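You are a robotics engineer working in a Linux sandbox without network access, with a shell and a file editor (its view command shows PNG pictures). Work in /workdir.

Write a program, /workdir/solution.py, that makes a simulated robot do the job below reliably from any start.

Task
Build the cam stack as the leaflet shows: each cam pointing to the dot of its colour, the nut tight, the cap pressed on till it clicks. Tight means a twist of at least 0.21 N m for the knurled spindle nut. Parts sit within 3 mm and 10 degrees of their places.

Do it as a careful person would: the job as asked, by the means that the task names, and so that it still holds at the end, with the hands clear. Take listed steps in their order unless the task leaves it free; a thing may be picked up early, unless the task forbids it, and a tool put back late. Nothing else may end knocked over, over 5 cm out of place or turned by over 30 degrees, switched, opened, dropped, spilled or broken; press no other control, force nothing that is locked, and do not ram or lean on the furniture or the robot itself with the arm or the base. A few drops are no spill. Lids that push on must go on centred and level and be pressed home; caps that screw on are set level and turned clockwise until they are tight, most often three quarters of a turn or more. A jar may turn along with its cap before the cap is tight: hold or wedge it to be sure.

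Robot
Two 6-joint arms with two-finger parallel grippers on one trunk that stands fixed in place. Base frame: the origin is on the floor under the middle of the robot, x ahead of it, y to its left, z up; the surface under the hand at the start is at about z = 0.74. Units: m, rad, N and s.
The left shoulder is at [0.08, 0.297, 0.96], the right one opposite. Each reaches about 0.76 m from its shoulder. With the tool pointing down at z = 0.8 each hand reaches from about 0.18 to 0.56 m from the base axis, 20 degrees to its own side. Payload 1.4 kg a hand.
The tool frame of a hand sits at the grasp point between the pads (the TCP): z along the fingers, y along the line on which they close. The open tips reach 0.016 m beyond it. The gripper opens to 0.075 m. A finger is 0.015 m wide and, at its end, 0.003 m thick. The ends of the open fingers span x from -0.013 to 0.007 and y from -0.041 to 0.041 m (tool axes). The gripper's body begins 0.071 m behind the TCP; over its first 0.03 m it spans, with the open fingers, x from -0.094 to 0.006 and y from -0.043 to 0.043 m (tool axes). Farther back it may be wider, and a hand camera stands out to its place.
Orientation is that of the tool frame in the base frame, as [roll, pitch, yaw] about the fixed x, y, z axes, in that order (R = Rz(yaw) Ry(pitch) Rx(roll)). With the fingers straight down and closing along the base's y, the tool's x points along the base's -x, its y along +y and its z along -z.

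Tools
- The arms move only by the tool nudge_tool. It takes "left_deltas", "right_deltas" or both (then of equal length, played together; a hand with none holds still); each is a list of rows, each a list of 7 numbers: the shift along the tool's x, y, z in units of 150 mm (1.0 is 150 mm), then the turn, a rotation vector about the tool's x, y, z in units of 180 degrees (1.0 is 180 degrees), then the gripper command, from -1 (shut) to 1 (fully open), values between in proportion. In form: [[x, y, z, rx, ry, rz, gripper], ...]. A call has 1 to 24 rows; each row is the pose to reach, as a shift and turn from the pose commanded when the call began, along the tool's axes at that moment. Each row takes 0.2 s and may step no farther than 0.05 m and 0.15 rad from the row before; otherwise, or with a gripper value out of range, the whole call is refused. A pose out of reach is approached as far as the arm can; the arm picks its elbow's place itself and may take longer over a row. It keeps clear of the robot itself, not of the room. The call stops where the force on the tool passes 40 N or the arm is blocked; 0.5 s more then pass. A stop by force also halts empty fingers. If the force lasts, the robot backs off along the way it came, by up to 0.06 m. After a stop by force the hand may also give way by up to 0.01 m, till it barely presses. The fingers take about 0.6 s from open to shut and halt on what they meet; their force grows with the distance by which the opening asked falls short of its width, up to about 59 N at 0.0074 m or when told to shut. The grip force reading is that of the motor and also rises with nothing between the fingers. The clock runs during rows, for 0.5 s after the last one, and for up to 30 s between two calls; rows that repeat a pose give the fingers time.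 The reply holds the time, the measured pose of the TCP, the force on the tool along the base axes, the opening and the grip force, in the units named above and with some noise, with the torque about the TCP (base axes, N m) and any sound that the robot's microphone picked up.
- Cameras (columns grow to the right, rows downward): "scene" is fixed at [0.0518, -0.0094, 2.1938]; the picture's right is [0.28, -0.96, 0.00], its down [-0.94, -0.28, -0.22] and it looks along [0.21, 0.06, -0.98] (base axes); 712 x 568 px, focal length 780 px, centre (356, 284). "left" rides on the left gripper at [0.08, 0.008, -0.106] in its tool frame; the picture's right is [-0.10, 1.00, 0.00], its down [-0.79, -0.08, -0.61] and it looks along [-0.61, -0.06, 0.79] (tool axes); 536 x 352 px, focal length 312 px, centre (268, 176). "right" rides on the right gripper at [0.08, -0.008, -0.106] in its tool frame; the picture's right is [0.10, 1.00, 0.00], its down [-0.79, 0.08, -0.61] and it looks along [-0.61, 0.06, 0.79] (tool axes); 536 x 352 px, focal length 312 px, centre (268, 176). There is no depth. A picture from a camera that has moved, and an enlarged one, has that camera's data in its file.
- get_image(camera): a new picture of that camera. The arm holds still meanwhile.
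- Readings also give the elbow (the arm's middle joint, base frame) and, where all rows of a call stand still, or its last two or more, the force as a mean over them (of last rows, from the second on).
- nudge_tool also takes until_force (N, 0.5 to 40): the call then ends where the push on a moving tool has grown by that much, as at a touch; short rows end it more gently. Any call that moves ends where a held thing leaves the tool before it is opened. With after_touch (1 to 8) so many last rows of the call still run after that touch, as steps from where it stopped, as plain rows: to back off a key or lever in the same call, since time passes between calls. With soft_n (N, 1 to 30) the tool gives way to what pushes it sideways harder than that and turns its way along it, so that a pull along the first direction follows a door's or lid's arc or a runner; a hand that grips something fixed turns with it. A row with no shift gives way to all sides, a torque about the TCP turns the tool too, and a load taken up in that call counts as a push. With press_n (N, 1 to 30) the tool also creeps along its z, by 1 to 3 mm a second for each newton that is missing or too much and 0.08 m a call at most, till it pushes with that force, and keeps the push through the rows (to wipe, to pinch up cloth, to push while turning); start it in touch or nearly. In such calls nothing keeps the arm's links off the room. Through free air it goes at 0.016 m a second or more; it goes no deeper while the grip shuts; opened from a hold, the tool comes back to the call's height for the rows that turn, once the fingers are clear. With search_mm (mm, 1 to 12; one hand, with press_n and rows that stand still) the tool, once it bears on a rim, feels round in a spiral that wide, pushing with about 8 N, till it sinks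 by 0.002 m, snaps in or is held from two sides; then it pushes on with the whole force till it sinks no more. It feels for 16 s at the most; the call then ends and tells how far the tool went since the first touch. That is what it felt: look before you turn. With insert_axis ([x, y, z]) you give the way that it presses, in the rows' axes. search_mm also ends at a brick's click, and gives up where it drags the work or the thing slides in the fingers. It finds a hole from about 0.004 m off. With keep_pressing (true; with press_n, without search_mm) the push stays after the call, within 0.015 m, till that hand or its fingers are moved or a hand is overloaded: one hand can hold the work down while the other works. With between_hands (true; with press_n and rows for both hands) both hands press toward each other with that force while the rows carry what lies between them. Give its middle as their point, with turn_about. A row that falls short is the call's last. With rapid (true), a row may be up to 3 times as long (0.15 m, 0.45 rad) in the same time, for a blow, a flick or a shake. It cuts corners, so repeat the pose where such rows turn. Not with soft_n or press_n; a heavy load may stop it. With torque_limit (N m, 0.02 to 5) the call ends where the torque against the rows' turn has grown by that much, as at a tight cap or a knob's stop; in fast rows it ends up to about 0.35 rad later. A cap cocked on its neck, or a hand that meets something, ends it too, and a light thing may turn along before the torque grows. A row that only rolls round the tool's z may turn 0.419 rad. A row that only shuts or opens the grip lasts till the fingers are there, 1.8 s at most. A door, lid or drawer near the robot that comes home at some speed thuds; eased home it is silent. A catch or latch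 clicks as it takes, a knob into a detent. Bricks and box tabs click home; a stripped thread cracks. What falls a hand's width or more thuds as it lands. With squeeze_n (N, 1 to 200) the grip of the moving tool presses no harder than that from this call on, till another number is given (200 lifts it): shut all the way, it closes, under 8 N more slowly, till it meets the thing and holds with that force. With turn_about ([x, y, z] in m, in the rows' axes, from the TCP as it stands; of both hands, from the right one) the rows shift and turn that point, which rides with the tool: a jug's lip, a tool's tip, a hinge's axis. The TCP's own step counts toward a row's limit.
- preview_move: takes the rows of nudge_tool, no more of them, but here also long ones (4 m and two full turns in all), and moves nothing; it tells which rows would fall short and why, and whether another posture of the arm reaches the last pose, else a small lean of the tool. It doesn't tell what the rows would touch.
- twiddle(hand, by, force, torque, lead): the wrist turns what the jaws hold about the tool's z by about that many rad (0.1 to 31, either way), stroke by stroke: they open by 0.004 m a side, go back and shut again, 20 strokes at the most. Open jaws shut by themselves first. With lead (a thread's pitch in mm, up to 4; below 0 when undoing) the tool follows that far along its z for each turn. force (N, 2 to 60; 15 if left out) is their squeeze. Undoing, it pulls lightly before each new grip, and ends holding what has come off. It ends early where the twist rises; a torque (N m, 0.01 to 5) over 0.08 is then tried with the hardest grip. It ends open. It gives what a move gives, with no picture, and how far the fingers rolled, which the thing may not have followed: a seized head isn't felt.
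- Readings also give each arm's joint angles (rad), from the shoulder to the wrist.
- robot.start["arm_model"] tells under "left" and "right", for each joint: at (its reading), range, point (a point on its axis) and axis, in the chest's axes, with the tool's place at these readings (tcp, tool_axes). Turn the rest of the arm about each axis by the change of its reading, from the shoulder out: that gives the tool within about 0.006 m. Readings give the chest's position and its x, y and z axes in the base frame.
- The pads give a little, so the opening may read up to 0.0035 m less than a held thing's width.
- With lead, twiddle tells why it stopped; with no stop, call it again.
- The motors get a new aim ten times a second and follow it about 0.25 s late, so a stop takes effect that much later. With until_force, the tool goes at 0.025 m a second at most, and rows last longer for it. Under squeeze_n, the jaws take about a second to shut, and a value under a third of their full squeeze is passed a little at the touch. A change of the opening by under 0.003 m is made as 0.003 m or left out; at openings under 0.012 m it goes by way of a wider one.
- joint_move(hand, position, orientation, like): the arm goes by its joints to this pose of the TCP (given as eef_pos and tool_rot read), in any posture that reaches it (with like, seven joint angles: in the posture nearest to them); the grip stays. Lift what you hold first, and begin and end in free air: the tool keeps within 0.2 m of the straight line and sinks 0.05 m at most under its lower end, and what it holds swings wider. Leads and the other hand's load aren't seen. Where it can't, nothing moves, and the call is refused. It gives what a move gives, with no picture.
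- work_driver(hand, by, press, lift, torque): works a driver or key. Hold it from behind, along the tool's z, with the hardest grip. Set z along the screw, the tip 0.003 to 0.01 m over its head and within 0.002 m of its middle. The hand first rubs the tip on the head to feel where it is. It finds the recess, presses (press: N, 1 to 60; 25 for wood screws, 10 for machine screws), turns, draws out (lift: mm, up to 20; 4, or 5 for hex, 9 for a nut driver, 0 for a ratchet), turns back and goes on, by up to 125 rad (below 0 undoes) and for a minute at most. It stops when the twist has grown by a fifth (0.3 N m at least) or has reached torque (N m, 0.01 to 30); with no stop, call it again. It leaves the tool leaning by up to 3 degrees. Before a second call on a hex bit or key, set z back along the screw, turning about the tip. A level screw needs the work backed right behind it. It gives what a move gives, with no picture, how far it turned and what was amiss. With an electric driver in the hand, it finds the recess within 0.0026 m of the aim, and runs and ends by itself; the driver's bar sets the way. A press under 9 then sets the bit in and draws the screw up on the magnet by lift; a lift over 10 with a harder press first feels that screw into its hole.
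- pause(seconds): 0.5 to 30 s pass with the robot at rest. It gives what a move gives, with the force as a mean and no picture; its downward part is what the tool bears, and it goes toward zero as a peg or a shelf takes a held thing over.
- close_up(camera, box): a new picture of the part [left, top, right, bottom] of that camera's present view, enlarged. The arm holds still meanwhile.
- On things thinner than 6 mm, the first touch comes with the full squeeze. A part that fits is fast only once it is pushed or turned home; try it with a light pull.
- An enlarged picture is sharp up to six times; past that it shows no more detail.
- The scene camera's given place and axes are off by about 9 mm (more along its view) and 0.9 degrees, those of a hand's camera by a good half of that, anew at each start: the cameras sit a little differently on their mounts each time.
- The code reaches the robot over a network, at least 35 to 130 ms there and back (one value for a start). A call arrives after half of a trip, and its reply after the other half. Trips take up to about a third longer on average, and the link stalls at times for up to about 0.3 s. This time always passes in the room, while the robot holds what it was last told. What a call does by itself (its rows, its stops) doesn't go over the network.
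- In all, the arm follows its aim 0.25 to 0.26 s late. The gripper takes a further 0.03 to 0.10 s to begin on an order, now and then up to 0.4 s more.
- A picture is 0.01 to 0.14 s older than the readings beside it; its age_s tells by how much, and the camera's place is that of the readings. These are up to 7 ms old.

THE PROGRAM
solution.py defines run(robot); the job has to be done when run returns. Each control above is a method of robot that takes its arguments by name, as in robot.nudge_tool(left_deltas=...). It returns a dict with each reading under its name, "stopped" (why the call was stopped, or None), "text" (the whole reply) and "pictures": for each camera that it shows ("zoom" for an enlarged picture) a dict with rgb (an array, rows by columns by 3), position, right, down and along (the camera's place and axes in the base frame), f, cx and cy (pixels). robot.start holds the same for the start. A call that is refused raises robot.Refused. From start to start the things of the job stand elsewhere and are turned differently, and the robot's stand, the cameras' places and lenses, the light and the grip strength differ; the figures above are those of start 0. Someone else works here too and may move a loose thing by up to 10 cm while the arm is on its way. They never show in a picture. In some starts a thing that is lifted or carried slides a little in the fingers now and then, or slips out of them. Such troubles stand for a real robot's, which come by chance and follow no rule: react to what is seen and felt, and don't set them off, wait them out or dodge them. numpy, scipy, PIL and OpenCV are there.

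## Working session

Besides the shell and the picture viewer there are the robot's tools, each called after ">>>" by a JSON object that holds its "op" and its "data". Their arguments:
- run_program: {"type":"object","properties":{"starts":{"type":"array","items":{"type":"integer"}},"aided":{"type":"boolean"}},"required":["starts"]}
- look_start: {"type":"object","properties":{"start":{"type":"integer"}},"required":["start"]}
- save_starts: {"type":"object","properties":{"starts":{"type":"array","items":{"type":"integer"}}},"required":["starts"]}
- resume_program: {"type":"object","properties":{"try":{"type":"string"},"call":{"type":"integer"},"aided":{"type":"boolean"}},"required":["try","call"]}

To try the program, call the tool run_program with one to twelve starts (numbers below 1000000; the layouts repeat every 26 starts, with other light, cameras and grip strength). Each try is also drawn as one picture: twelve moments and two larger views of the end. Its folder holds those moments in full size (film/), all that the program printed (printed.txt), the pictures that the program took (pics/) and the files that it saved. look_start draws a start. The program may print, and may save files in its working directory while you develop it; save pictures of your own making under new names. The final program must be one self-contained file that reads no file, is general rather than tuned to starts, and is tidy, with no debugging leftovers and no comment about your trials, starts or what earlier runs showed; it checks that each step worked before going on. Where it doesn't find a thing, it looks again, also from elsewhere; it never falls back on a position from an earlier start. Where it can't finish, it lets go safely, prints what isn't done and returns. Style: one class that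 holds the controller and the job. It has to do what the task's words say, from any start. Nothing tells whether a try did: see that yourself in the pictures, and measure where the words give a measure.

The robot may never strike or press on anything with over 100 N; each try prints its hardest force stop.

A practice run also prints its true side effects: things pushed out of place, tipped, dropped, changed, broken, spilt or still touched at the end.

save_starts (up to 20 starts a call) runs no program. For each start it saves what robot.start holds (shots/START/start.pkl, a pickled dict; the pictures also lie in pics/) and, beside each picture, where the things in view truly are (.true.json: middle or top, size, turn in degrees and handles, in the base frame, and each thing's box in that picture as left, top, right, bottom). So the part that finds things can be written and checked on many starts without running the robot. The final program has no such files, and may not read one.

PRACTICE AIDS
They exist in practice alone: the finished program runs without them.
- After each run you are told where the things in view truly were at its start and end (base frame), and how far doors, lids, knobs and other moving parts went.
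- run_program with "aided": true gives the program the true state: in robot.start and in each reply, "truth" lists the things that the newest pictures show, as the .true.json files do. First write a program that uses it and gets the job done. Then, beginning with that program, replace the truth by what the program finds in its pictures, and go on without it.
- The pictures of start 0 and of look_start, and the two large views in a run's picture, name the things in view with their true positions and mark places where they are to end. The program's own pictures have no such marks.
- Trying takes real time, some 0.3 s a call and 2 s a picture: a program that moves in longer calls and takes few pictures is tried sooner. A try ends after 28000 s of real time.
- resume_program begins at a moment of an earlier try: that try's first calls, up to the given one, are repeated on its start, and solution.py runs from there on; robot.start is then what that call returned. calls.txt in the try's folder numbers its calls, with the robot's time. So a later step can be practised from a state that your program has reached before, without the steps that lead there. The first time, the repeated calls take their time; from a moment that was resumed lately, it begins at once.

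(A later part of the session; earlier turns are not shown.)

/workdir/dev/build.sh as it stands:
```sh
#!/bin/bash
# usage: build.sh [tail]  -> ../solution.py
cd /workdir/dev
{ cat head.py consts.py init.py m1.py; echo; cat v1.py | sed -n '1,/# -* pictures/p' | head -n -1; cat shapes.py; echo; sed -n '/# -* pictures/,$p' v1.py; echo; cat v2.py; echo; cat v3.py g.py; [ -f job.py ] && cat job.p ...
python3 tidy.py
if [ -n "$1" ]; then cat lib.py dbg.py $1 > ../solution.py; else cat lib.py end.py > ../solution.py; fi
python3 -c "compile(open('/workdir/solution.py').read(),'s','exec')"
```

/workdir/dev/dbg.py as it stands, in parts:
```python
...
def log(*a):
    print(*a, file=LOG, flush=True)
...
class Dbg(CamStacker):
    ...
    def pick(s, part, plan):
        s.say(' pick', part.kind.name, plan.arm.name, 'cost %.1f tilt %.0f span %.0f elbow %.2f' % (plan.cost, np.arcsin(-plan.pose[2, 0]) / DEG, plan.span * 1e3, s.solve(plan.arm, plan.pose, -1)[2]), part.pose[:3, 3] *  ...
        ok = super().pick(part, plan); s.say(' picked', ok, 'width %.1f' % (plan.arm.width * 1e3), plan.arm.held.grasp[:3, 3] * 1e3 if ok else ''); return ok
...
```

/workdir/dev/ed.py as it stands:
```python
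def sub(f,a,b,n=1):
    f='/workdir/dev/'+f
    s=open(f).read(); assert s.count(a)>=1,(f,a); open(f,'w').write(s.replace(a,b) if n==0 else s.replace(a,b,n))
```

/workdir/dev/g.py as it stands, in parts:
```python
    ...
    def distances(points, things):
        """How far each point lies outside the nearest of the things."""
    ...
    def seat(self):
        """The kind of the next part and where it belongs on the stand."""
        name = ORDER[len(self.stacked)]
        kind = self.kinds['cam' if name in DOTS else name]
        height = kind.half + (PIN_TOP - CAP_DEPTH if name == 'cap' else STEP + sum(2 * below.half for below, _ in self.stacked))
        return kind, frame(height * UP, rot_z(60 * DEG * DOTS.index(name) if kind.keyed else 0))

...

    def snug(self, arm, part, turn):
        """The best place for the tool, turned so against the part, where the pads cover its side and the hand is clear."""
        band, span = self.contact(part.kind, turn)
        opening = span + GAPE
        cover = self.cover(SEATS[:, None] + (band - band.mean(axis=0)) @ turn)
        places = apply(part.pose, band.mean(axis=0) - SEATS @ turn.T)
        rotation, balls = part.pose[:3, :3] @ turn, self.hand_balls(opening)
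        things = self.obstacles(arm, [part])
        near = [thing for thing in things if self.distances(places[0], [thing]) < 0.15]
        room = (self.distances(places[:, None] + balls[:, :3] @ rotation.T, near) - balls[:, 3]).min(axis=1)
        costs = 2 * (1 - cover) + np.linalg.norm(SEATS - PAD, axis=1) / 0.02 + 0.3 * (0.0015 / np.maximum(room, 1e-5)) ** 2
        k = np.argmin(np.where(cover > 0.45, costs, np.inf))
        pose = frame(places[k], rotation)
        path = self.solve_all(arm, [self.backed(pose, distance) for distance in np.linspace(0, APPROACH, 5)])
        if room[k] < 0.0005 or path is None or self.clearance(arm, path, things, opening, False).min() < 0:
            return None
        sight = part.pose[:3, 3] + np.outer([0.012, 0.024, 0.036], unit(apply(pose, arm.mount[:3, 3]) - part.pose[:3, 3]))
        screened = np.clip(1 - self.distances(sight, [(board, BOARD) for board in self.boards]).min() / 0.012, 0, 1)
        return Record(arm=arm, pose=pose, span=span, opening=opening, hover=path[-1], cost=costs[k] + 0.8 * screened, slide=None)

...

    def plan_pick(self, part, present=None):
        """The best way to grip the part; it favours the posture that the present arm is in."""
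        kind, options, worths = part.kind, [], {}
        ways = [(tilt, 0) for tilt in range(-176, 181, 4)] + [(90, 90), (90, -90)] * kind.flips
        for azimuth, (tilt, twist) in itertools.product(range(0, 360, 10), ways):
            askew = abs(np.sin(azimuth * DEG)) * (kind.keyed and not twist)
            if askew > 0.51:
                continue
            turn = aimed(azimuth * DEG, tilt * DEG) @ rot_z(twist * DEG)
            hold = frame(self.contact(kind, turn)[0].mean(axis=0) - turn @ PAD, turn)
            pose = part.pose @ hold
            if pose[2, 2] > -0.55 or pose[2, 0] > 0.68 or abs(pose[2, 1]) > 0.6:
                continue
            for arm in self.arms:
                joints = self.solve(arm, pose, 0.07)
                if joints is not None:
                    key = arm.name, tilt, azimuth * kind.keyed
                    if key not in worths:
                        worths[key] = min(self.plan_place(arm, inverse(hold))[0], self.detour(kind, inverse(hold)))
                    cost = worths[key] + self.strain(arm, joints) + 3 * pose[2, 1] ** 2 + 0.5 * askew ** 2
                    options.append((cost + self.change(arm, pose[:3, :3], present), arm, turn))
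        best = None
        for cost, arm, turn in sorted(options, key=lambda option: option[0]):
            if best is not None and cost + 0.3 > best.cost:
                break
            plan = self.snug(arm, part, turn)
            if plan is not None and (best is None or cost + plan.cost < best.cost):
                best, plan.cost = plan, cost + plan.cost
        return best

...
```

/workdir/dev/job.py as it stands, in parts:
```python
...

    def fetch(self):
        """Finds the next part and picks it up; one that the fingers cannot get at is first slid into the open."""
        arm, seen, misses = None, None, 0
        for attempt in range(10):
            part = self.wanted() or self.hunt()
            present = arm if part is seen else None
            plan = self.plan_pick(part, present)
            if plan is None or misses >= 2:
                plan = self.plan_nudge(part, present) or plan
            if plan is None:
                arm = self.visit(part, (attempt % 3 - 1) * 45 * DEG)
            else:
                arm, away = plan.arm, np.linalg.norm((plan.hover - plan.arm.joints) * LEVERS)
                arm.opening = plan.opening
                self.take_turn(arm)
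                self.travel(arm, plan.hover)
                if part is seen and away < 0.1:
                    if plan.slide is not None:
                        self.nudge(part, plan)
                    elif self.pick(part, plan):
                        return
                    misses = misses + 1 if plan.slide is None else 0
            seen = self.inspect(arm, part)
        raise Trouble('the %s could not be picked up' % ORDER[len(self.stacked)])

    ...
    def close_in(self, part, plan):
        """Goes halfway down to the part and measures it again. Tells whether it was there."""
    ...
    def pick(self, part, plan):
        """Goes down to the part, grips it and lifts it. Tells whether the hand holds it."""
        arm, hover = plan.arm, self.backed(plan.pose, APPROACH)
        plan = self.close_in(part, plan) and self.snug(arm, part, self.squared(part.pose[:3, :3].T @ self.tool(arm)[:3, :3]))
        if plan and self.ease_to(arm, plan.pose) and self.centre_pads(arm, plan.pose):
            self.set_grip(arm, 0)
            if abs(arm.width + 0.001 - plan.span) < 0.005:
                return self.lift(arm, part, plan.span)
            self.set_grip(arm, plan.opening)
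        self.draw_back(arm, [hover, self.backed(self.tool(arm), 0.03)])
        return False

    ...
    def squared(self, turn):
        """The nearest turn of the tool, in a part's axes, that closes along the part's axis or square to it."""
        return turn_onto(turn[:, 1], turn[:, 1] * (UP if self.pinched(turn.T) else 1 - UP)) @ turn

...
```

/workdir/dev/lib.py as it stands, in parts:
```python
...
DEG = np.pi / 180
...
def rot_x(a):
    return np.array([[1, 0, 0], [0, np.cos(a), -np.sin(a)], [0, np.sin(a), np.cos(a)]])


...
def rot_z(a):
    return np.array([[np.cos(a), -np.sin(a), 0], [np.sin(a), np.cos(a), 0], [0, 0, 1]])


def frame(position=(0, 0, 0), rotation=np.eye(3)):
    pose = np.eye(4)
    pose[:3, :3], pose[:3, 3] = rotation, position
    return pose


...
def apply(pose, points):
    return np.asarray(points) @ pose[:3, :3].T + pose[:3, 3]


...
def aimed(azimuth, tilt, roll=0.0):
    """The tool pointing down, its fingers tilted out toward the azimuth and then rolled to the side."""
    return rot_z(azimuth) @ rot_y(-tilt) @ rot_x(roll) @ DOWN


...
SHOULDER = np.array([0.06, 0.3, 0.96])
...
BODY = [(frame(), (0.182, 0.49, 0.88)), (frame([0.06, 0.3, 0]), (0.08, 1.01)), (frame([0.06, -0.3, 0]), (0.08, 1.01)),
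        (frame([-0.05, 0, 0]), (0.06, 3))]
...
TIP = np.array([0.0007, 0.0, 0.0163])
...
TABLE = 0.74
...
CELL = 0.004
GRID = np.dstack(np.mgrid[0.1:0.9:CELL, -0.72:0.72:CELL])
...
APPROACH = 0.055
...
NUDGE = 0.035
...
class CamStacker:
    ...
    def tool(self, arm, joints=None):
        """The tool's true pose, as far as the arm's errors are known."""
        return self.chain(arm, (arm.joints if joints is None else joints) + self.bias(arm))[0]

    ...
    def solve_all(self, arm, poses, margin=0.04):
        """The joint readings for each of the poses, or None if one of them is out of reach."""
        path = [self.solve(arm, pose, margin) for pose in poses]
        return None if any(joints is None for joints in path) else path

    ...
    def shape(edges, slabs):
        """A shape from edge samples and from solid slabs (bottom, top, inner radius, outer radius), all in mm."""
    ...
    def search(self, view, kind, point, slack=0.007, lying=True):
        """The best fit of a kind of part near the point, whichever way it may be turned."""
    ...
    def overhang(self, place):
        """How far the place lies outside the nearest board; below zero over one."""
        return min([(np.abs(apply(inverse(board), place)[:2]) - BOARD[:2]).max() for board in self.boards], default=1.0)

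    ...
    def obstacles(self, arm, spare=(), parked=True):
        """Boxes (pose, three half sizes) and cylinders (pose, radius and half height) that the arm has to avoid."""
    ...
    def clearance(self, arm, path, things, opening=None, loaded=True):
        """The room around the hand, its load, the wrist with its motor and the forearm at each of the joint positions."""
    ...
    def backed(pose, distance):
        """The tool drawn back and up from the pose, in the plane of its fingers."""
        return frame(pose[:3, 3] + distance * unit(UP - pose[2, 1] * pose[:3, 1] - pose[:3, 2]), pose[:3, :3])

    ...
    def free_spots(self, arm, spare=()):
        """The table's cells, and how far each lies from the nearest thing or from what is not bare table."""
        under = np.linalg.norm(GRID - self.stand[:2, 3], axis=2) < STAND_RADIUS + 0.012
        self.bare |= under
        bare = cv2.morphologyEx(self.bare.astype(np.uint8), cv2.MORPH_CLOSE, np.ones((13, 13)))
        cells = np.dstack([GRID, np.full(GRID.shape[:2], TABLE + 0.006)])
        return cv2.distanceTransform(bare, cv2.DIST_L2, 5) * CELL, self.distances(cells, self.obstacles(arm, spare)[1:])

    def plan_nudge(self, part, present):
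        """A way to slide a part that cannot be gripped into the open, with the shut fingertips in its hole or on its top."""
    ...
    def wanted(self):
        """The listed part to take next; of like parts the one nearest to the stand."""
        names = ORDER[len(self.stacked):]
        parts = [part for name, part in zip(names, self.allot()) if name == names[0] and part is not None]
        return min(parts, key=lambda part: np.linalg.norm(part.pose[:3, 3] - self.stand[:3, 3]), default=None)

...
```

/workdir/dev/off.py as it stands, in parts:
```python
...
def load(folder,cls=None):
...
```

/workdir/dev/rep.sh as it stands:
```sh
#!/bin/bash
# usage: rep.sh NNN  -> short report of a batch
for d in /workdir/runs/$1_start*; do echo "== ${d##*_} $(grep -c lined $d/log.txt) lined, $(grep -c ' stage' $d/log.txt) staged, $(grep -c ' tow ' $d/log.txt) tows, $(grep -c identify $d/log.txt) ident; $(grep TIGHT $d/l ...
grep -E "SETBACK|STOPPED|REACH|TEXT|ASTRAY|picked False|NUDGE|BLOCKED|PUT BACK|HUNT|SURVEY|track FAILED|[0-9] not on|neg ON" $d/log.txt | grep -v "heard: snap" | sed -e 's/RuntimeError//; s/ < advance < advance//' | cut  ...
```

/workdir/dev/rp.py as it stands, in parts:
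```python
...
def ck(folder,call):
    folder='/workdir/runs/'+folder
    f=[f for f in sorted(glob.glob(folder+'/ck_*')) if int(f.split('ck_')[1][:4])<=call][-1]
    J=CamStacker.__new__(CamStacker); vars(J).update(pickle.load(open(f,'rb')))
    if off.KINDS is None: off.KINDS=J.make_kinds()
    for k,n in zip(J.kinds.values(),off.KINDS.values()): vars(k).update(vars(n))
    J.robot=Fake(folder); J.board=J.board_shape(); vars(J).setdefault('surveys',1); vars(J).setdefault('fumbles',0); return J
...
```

```bash
cd /workdir && python3 - <<'E'
import json,glob
for s in (9,35):
    T={}
    for f in glob.glob(f'shots/{s}/pics/*.true.json'):
        d=json.load(open(f)); d=d if isinstance(d,list) else d.get('things',d)
        for t in d: T[(t['name'],tuple(t['centre']))]=t
    print(s,[(k[0].split()[0]+k[0].split()[-1][:2],k[1]) for k in T])
print([t for t in T.values() if 'ring' in t['name']][0])
E
cd dev; cat > q3.py <<'E'
from rp import *
J=ck('042_start61',332); arm=J.arms[1]
part=J.wanted()
centre=part.pose[:3,3]
near = np.abs(np.linalg.norm(GRID - centre[:2], axis=2) - NUDGE) < CELL
handy = np.abs(np.linalg.norm(GRID - SHOULDER[:2] * [1, arm.sign], axis=2) - 0.35)
e,r=J.free_spots(arm,[part])
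slide = np.r_[GRID[near][(np.minimum(e,r) - 0.2 * handy)[near].argmax()] - centre[:2], 0]
print(slide, J.plan_nudge(part,None) is None)
things=J.obstacles(arm,[part]); top=0.764
for azimuth, tilt in itertools.product(np.arange(0, 360, 20) * DEG, np.arange(0, 16, 15) * DEG):
    rotation = aimed(azimuth, tilt)
    pose = frame([*centre[:2], top - 0.005] - rotation @ TIP, rotation); end = frame(pose[:3, 3] + slide, rotation)
    path = J.solve_all(arm, (J.backed(pose, APPROACH), pose, end, J.backed(end, APPROACH)), 0.07)
    if path: print(round(azimuth/DEG),round(tilt/DEG),J.clearance(arm,path,BODY,0),J.clearance(arm,path,things[1:3],0))
E
python3 q3.py
```

```text
9 [('spindlest', (0.431, -0.058, 0.826)), ('redca', (0.46, 0.212, 0.762)), ('brassri', (0.385, -0.258, 0.762)), ('whiteca', (0.283, 0.05, 0.744)), ('brassri', (0.321, -0.359, 0.762)), ('greenca', (0.27, 0.299, 0.744)), ('brassri', (0.241, -0.345, 0.752)), ('yellowca', (0.462, 0.116, 0.762)), ('brassri', (0.557, -0.267, 0.744)), ('blueca', (0.461, 0.32, 0.762)), ('orangeca', (0.346, 0.171, 0.762)), ('bronzesl', (0.275, -0.416, 0.765)), ('knurlednu', (0.396, -0.355, 0.765)), ('blackca', (0.362, -0.433, 0.769)), ('blackbo', (0.354, -0.328, 0.749)), ('blackbo', (0.41, 0.2, 0.749))]
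35 [('spindlest', (0.431, -0.058, 0.826)), ('redca', (0.46, 0.212, 0.762)), ('brassri', (0.385, -0.258, 0.762)), ('whiteca', (0.283, 0.05, 0.744)), ('brassri', (0.321, -0.359, 0.762)), ('greenca', (0.27, 0.299, 0.744)), ('brassri', (0.241, -0.345, 0.752)), ('yellowca', (0.462, 0.116, 0.762)), ('brassri', (0.557, -0.267, 0.744)), ('blueca', (0.461, 0.32, 0.762)), ('brassri', (0.293, -0.511, 0.744)), ('orangeca', (0.346, 0.171, 0.762)), ('bronzesl', (0.275, -0.416, 0.765)), ('knurlednu', (0.396, -0.355, 0.765)), ('blackca', (0.362, -0.433, 0.769)), ('blackbo', (0.354, -0.328, 0.749))]
{'name': 'brass spacer ring', 'centre': [0.385, -0.258, 0.762], 'size': [0.024, 0.024, 0.009], 'yaw': -170.0, 'tilt': 0, 'foot_top_z': [0.758, 0.767], 'box': [33, 133, 58, 153]}
[-0.0249 -0.0294  0.    ] True
0 0 [ 0.0154 -0.0187 -0.0187  0.0109] [0.0561 0.0018 0.0212 0.0632]
0 15 [-0.0164 -0.0434 -0.0434 -0.0119] [0.0574 0.0031 0.0264 0.0677]
20 0 [ 0.0327 -0.0187 -0.0187  0.0279] [0.0561 0.0018 0.0213 0.0632]
20 15 [ 0.0111 -0.0434 -0.0434  0.0053] [0.0573 0.0031 0.0264 0.0676]
40 0 [ 0.0363 -0.0175 -0.0187  0.0233] [0.0561 0.002  0.0225 0.0633]
40 15 [ 0.0111 -0.04   -0.0434  0.0056] [0.0567 0.0032 0.0271 0.0672]
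60 0 [ 0.0352  0.0033 -0.0187  0.0173] [0.0562 0.0027 0.0253 0.0638]
60 15 [ 0.0116 -0.0112 -0.0361  0.0085] [0.0558 0.0037 0.0286 0.0667]
80 0 [ 0.0292  0.0177 -0.0072  0.0135] [0.0563 0.0039 0.0293 0.0644]
80 15 [ 0.0246  0.0132 -0.0117  0.0113] [0.055  0.0047 0.0308 0.0653]
220 0 [-0.0122 -0.0346 -0.0447 -0.0144] [0.0561 0.002  0.0286 0.0633]
240 0 [ 0.0022 -0.02   -0.0447 -0.0122] [0.0562 0.0027 0.0295 0.0638]
240 15 [ 0.0205 -0.0059 -0.0282  0.0054] [0.0543 0.002  0.0285 0.0602]
260 0 [ 0.0182  0.002  -0.0229  0.0029] [0.0563 0.0039 0.0308 0.0644]
260 15 [ 0.0298  0.0068 -0.0181  0.0137] [0.0543 0.0034 0.0302 0.0619]
280 0 [ 0.0292  0.0177 -0.0072  0.0135] [0.0563 0.0047 0.0312 0.0649]
280 15 [ 0.0246  0.0132 -0.0117  0.0113] [0.0547 0.005  0.0319 0.064 ]
300 0 [ 0.0352  0.0033 -0.0187  0.0173] [0.0562 0.0033 0.0274 0.0641]
300 15 [ 0.0116 -0.0112 -0.0361  0.0051] [0.0554 0.0042 0.0297 0.0663]
320 0 [ 0.0242 -0.0175 -0.0187  0.0024] [0.0561 0.0023 0.0238 0.0635]
320 15 [ 0.0003 -0.04   -0.0434 -0.0284] [0.0562 0.0034 0.0279 0.0669]
340 0 [ 0.0121 -0.0187 -0.0187 -0.0015] [0.0561 0.0018 0.0217 0.0632]
340 15 [-0.0232 -0.0434 -0.0434 -0.0368] [0.057  0.0031 0.0266 0.0674]
```

```bash
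cd /workdir/runs && python3 - <<'E'
import re,glob,collections
import numpy as np
for d in sorted(glob.glob('04[12]_start*')):
    cur=None;n=0;out=[]
    for l in open(d+'/log.txt'):
        if ' place ' in l: cur=l.split()[2]; n=0
        if ' lined' in l: n+=1
        if 'DONE' in l and cur:
            base=2 if cur not in('nut','sleeve','cap') else 1
            if n>base: out.append('%s+%d'%(cur,n-base))
    print(d[4:],out,end='; ')
print()
E=[]
for d in glob.glob('042_start*'):
    for l in open(d+'/log.txt'):
        if 'centre' in l: E.append([float(x) for x in re.search(r'\[(.*)\|',l).group(1).split()])
E=np.array(E); print(len(E),np.percentile(np.linalg.norm(E,axis=1),[50,75,90,95,99]),E.mean(0),np.percentile(E[:,2],[5,50,90,95,99]))
E
grep -A40 "place nut\|place cap\|place sleeve" 042_start75/log.txt | grep -E "place|lined|slid" | cut -c1-110 | head -50
```

```text
start10 []; start11 []; start13 ['sleeve+2']; start14 ['ring+1', 'ring+1', 'cap+1']; start15 ['sleeve+3', 'cap+1']; start16 ['sleeve+3']; start17 ['cap+1']; start19 ['sleeve+1']; start2 ['ring+4', 'nut+1', 'cap+1']; start20 ['nut+1']; start4 []; start6 ['ring+1']; start52 []; start53 []; start55 []; start57 ['cap+1']; start59 ['red+1', 'ring+1', 'nut+1']; start60 []; start61 []; start64 ['blue+1']; start73 ['sleeve+1']; start75 ['ring+4', 'orange+3', 'sleeve+3', 'cap+3']; start76 []; start77 ['cap+1']; 
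176 [1.10679488 1.45943994 2.23525894 2.91203034 3.7469927 ] [-8.20051098e-18  5.56818182e-02  1.37500000e-01] [-1.     0.1    1.05   1.3    2.275]
 527  place nut right slant 22 [ 1.2 -0.1 12.5]
 531   lined 3 [-0.6 0.3 -0.3|0.3 0.7 2.5]
 532   slid to 170.5 [-1.1 1.2 -4.9|-0.4 0.2 0.4] F 1.4
 533   slid to 139.5 [1.3 -0.3 1.9|0.2 -0.1 0.0] F 2.9
 693  place sleeve right slant 19 [ 0.6  0.  11.3]
 702   lined 8 [0.5 0.4 -1.5|0.9 0.4 1.6]
 703   slid to 170.0 [-1.0 2.1 9.3|1.3 -0.6 0.2] F 5.4
 704   slid to 185.0 [-0.2 -1.6 1.8|-0.0 -0.1 -0.2] F -3.2
 712   lined 8 [-0.1 -0.3 -0.1|-0.2 0.8 1.2]
 713   slid to 170.0 [-1.4 1.2 9.4|0.6 -0.4 0.2] F 4.9
 714   slid to 185.0 [0.5 -3.2 -1.3|0.0 0.4 -0.2] F -3.8
 721   lined 7 [0.5 0.5 -0.6|0.1 0.9 -0.3]
 722   slid to 170.0 [-1.0 1.7 8.9|0.8 -0.5 0.1] F 6.5
 723   slid to 185.0 [0.2 -3.6 -0.1|-0.1 0.0 -0.5] F -4.9
 730   lined 7 [0.3 0.2 -1.7|0.6 0.4 0.7]
 731   slid to 170.0 [-0.9 2.7 -4.4|0.3 0.4 0.2] F 1.1
 732   slid to 145.6 [1.0 0.5 0.1|0.3 0.2 -0.1] F 2.9
 750  place cap right slant 20 [ 0.8  0.1 12.7]
 754   lined 3 [-0.2 -0.5 -0.5|0.4 0.2 2.2]
 755   slid to 174.0 [-1.3 0.6 9.3|0.2 -0.6 0.2] F 3.5
 756   slid to 189.0 [0.5 -1.2 1.9|0.3 -0.1 -0.2] F -3.8
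 758   lined 2 [-0.6 0.2 0.1|-0.2 0.1 -0.3]
 759   slid to 174.0 [-0.5 -0.6 9.2|0.3 -0.3 0.0] F 6.5
 760   slid to 189.0 [-0.5 -0.9 -1.9|-0.1 -0.1 -0.1] F -4.0
 761   lined 1 [-0.7 -0.6 1.0|-0.0 0.0 -1.9]
 762   slid to 174.0 [-0.8 0.2 9.3|0.3 -0.5 0.2] F 6.2
 763   slid to 189.0 [0.5 -2.1 -2.5|-0.1 0.0 -0.3] F -3.6
 769   lined 6 [-0.0 -0.7 0.0|0.1 0.6 -1.3]
 770   slid to 174.0 [-0.6 2.6 -3.6|-0.0 0.5 0.2] F 3.4
 771   slid to 167.0 [1.3 0.1 1.8|0.4 -0.2 -0.2] F 4.5
```

```bash
cd /workdir/dev && python3 - <<'E'
from ed import sub
sub('g.py','''    def snug(self, arm, part, turn):
        """The best place for the tool, turned so against the part, where the pads cover its side and the hand is clear."""
''','''    def snug(self, arm, part, turn, leeway):
        """The best place for the tool, turned so against the part, where the pads cover its side and the hand is clear.

        The leeway is how much of the usual margin round the hand may be given up.
        """
''')
sub('g.py','''near) - balls[:, 3]).min(axis=1)
''','''near) - balls[:, 3]).min(axis=1) + leeway
''')
sub('g.py','''self.clearance(arm, path, things, opening, False).min() < 0:''','''self.clearance(arm, path, things, opening, False).min() < -leeway:''')
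sub('g.py','''        return Record(arm=arm, pose=pose, span=span, opening=opening, hover=path[-1], cost=costs[k] + 0.8 * screened, slide=None)''','''        cost = costs[k] + 0.8 * screened
        return Record(arm=arm, pose=pose, span=span, opening=opening, hover=path[-1], cost=cost, leeway=leeway, slide=None)''')
sub('g.py','def plan_pick(self, part, present=None):','def plan_pick(self, part, present=None, leeway=0.0):')
sub('g.py','plan = self.snug(arm, part, turn)','plan = self.snug(arm, part, turn, leeway)')
sub('job.py','''        plan = self.close_in(part, plan) and self.snug(arm, part, self.squared(part.pose[:3, :3].T @ self.tool(arm)[:3, :3]))
''','''        there = self.close_in(part, plan)
        turn = self.squared(part.pose[:3, :3].T @ self.tool(arm)[:3, :3])
        plan = there and (self.snug(arm, part, turn, plan.leeway) or self.snug(arm, part, turn, plan.leeway + 0.001))
''')
sub('job.py','''            present = arm if part is seen else None
            plan = self.plan_pick(part, present)
            if plan is None or misses >= 2:
                plan = self.plan_nudge(part, present) or plan
''','''            plan = self.choose_way(part, arm if part is seen else None, misses)
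''')
sub('job.py','''    def fetch(self):''','''    def choose_way(self, part, present, misses):
        """A roomy grasp if there is one and it has not failed, else a slide into the open, else a close grasp."""
        plan = self.plan_pick(part, present)
        if plan is None or misses >= 2:
            plan = self.plan_nudge(part, present) or plan
        return plan or self.plan_pick(part, present, 0.002) or self.plan_pick(part, present, 0.004)

    def fetch(self):''')
sub('dbg.py',"""'cost %.1f tilt %.0f span %.0f elbow %.2f' % (plan.cost,""","""'LEEWAY %.0f' % (plan.leeway * 1e3) if plan.leeway else '', 'cost %.1f tilt %.0f span %.0f elbow %.2f' % (plan.cost,""")
E
sed -i 's/|NUDGE|/|NUDGE|LEEWAY|/' rep.sh; ./build.sh s2.py; cat > mc.py <<'E'
from rp import *
seed=int(sys.argv[1]); rng=np.random.default_rng(seed)
runs=sorted(glob.glob('/workdir/runs/04[12]_start*'))
t0=time.time(); N=0; import collections; C=collections.Counter()
if seed==0:
    for c in (311,336,363,387):
        J=ck('042_start61',c); p=J.choose_way(J.wanted(),None,0); print(p and (p.leeway if p.slide is None else 'nudge',round(p.cost,1),p.pose[:3,3],p.pose[:3,2]))
while time.time()-t0<480:
    r=rng.choice(runs); fs=sorted(glob.glob(r+'/ck_*_1.pkl')); J=ck(r.split('/')[-1],int(fs[0].split('ck_')[1][:4]))
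    for _ in range(4):
        name=rng.choice(['ring','ring','ring','cam','cam','cam','sleeve','nut','cap']); kind=J.kinds[name]
        step={'ring':1,'cam':int(rng.choice([0,2,4,6,8,10])),'nut':11,'sleeve':12,'cap':13}[name]
        keep=J.stacked; J.stacked=[]
        for k in range(step): J.stacked.append(J.seat())
        b=sorted(J.boards,key=lambda b:b[1,3])[-1 if name=='cam' else 0]
        while True:
            xy=b[:3,3]+[*rng.uniform(-0.19,0.19,2),0]
            edge=name in('ring','sleeve') and rng.random()<0.35
            R=rot_z(rng.uniform(0,6.3))@(rot_x(np.pi/2) if edge else np.eye(3))
            pts=apply(frame(xy,R),kind.shape.points[::5]); o=np.array([J.overhang(p) for p in pts[::4]])
            if not(0.0005<o.min()<0.025) or not 0.24<xy[0]<0.69: continue
            pose=frame([*xy[:2],TABLE-(pts[:,2].min()-xy[2])],R); part=Record(kind=kind,pose=pose)
            if J.distances(pts,J.obstacles(J.arms[0])[8:]).min()>0.012: break
        p=J.choose_way(part,None,0)
        how='none' if p is None else 'nudge' if p.slide is not None else 'lee%.0f'%(p.leeway*1e3)
        C[name+('E' if edge else ''),how]+=1
        if how not in('lee0','nudge') or how=='nudge' and (edge or name!='cam'): print(r[-7:],name,'edge'*edge,pose[:2,3].round(3),'gap %.0f'%(o.min()*1e3),how,p.slide[:2].round(3) if how=='nudge' else '')
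        J.stacked=keep
print(sorted(C.items()))
E
export OMP_NUM_THREADS=1 OPENBLAS_NUM_THREADS=1; python3 mc.py 0 > /tmp/m0.txt 2>&1 & python3 mc.py 1 > /tmp/m1.txt 2>&1; wait; head -40 /tmp/m0.txt | cut -c1-400; tail -1 /tmp/m0.txt; head -30 /tmp/m1.txt; tail -1 /tmp/m1.txt
```

```text
(0.0, np.float64(6.9), array([ 0.2373, -0.3346,  0.7691]), array([ 0.0883, -0.3279, -0.9406]))
(0.002, np.float64(6.2), array([ 0.2441, -0.3474,  0.7737]), array([ 0.0507, -0.006 , -0.9987]))
(0.002, np.float64(5.8), array([ 0.2427, -0.3366,  0.7676]), array([ 0.1146, -0.4004, -0.9091]))
(0.002, np.float64(5.9), array([ 0.2411, -0.3353,  0.7668]), array([ 0.1322, -0.4983, -0.8569]))
start76 cam  [0.663 0.339] gap 4 none 
start17 sleeve  [ 0.344 -0.207] gap 1 nudge [-0.036  0.011]
_start4 ring  [ 0.269 -0.242] gap 7 nudge [-0.033  0.018]
start15 sleeve  [ 0.292 -0.207] gap 5 nudge [-0.036  0.015]
[(('cam', 'lee0'), 145), (('cam', 'none'), 1), (('cam', 'nudge'), 9), (('cap', 'lee0'), 53), (('nut', 'lee0'), 49), (('ring', 'lee0'), 89), (('ring', 'nudge'), 1), (('ringE', 'lee0'), 53), (('sleeve', 'lee0'), 29), (('sleeve', 'nudge'), 2), (('sleeveE', 'lee0'), 13)]
[(('cam', 'lee0'), 145), (('cam', 'none'), 1), (('cam', 'nudge'), 9), (('cap', 'lee0'), 53), (('nut', 'lee0'), 49), (('ring', 'lee0'), 89), (('ring', 'nudge'), 1), (('ringE', 'lee0'), 53), (('sleeve', 'lee0'), 29), (('sleeve', 'nudge'), 2), (('sleeveE', 'lee0'), 13)]
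start19 cam  [0.64 0.45] gap 10 lee4 
start20 cam  [0.636 0.356] gap 2 none 
start19 cam  [0.643 0.602] gap 24 none 
start53 ring edge [ 0.601 -0.165] gap 7 nudge [-0.005  0.037]
start20 ring edge [ 0.6   -0.292] gap 1 lee2 
start59 sleeve edge [ 0.533 -0.075] gap 1 nudge [-0.017  0.035]
[(('cam', 'lee0'), 144), (('cam', 'lee4'), 1), (('cam', 'none'), 2), (('cam', 'nudge'), 14), (('cap', 'lee0'), 53), (('nut', 'lee0'), 50), (('ring', 'lee0'), 100), (('ringE', 'lee0'), 57), (('ringE', 'lee2'), 1), (('ringE', 'nudge'), 1), (('sleeve', 'lee0'), 29), (('sleeveE', 'lee0'), 15), (('sleeveE', 'nudge'), 1)]
[(('cam', 'lee0'), 144), (('cam', 'lee4'), 1), (('cam', 'none'), 2), (('cam', 'nudge'), 14), (('cap', 'lee0'), 53), (('nut', 'lee0'), 50), (('ring', 'lee0'), 100), (('ringE', 'lee0'), 57), (('ringE', 'lee2'), 1), (('ringE', 'nudge'), 1), (('sleeve', 'lee0'), 29), (('sleeveE', 'lee0'), 15), (('sleeveE', 'nudge'), 1)]
```

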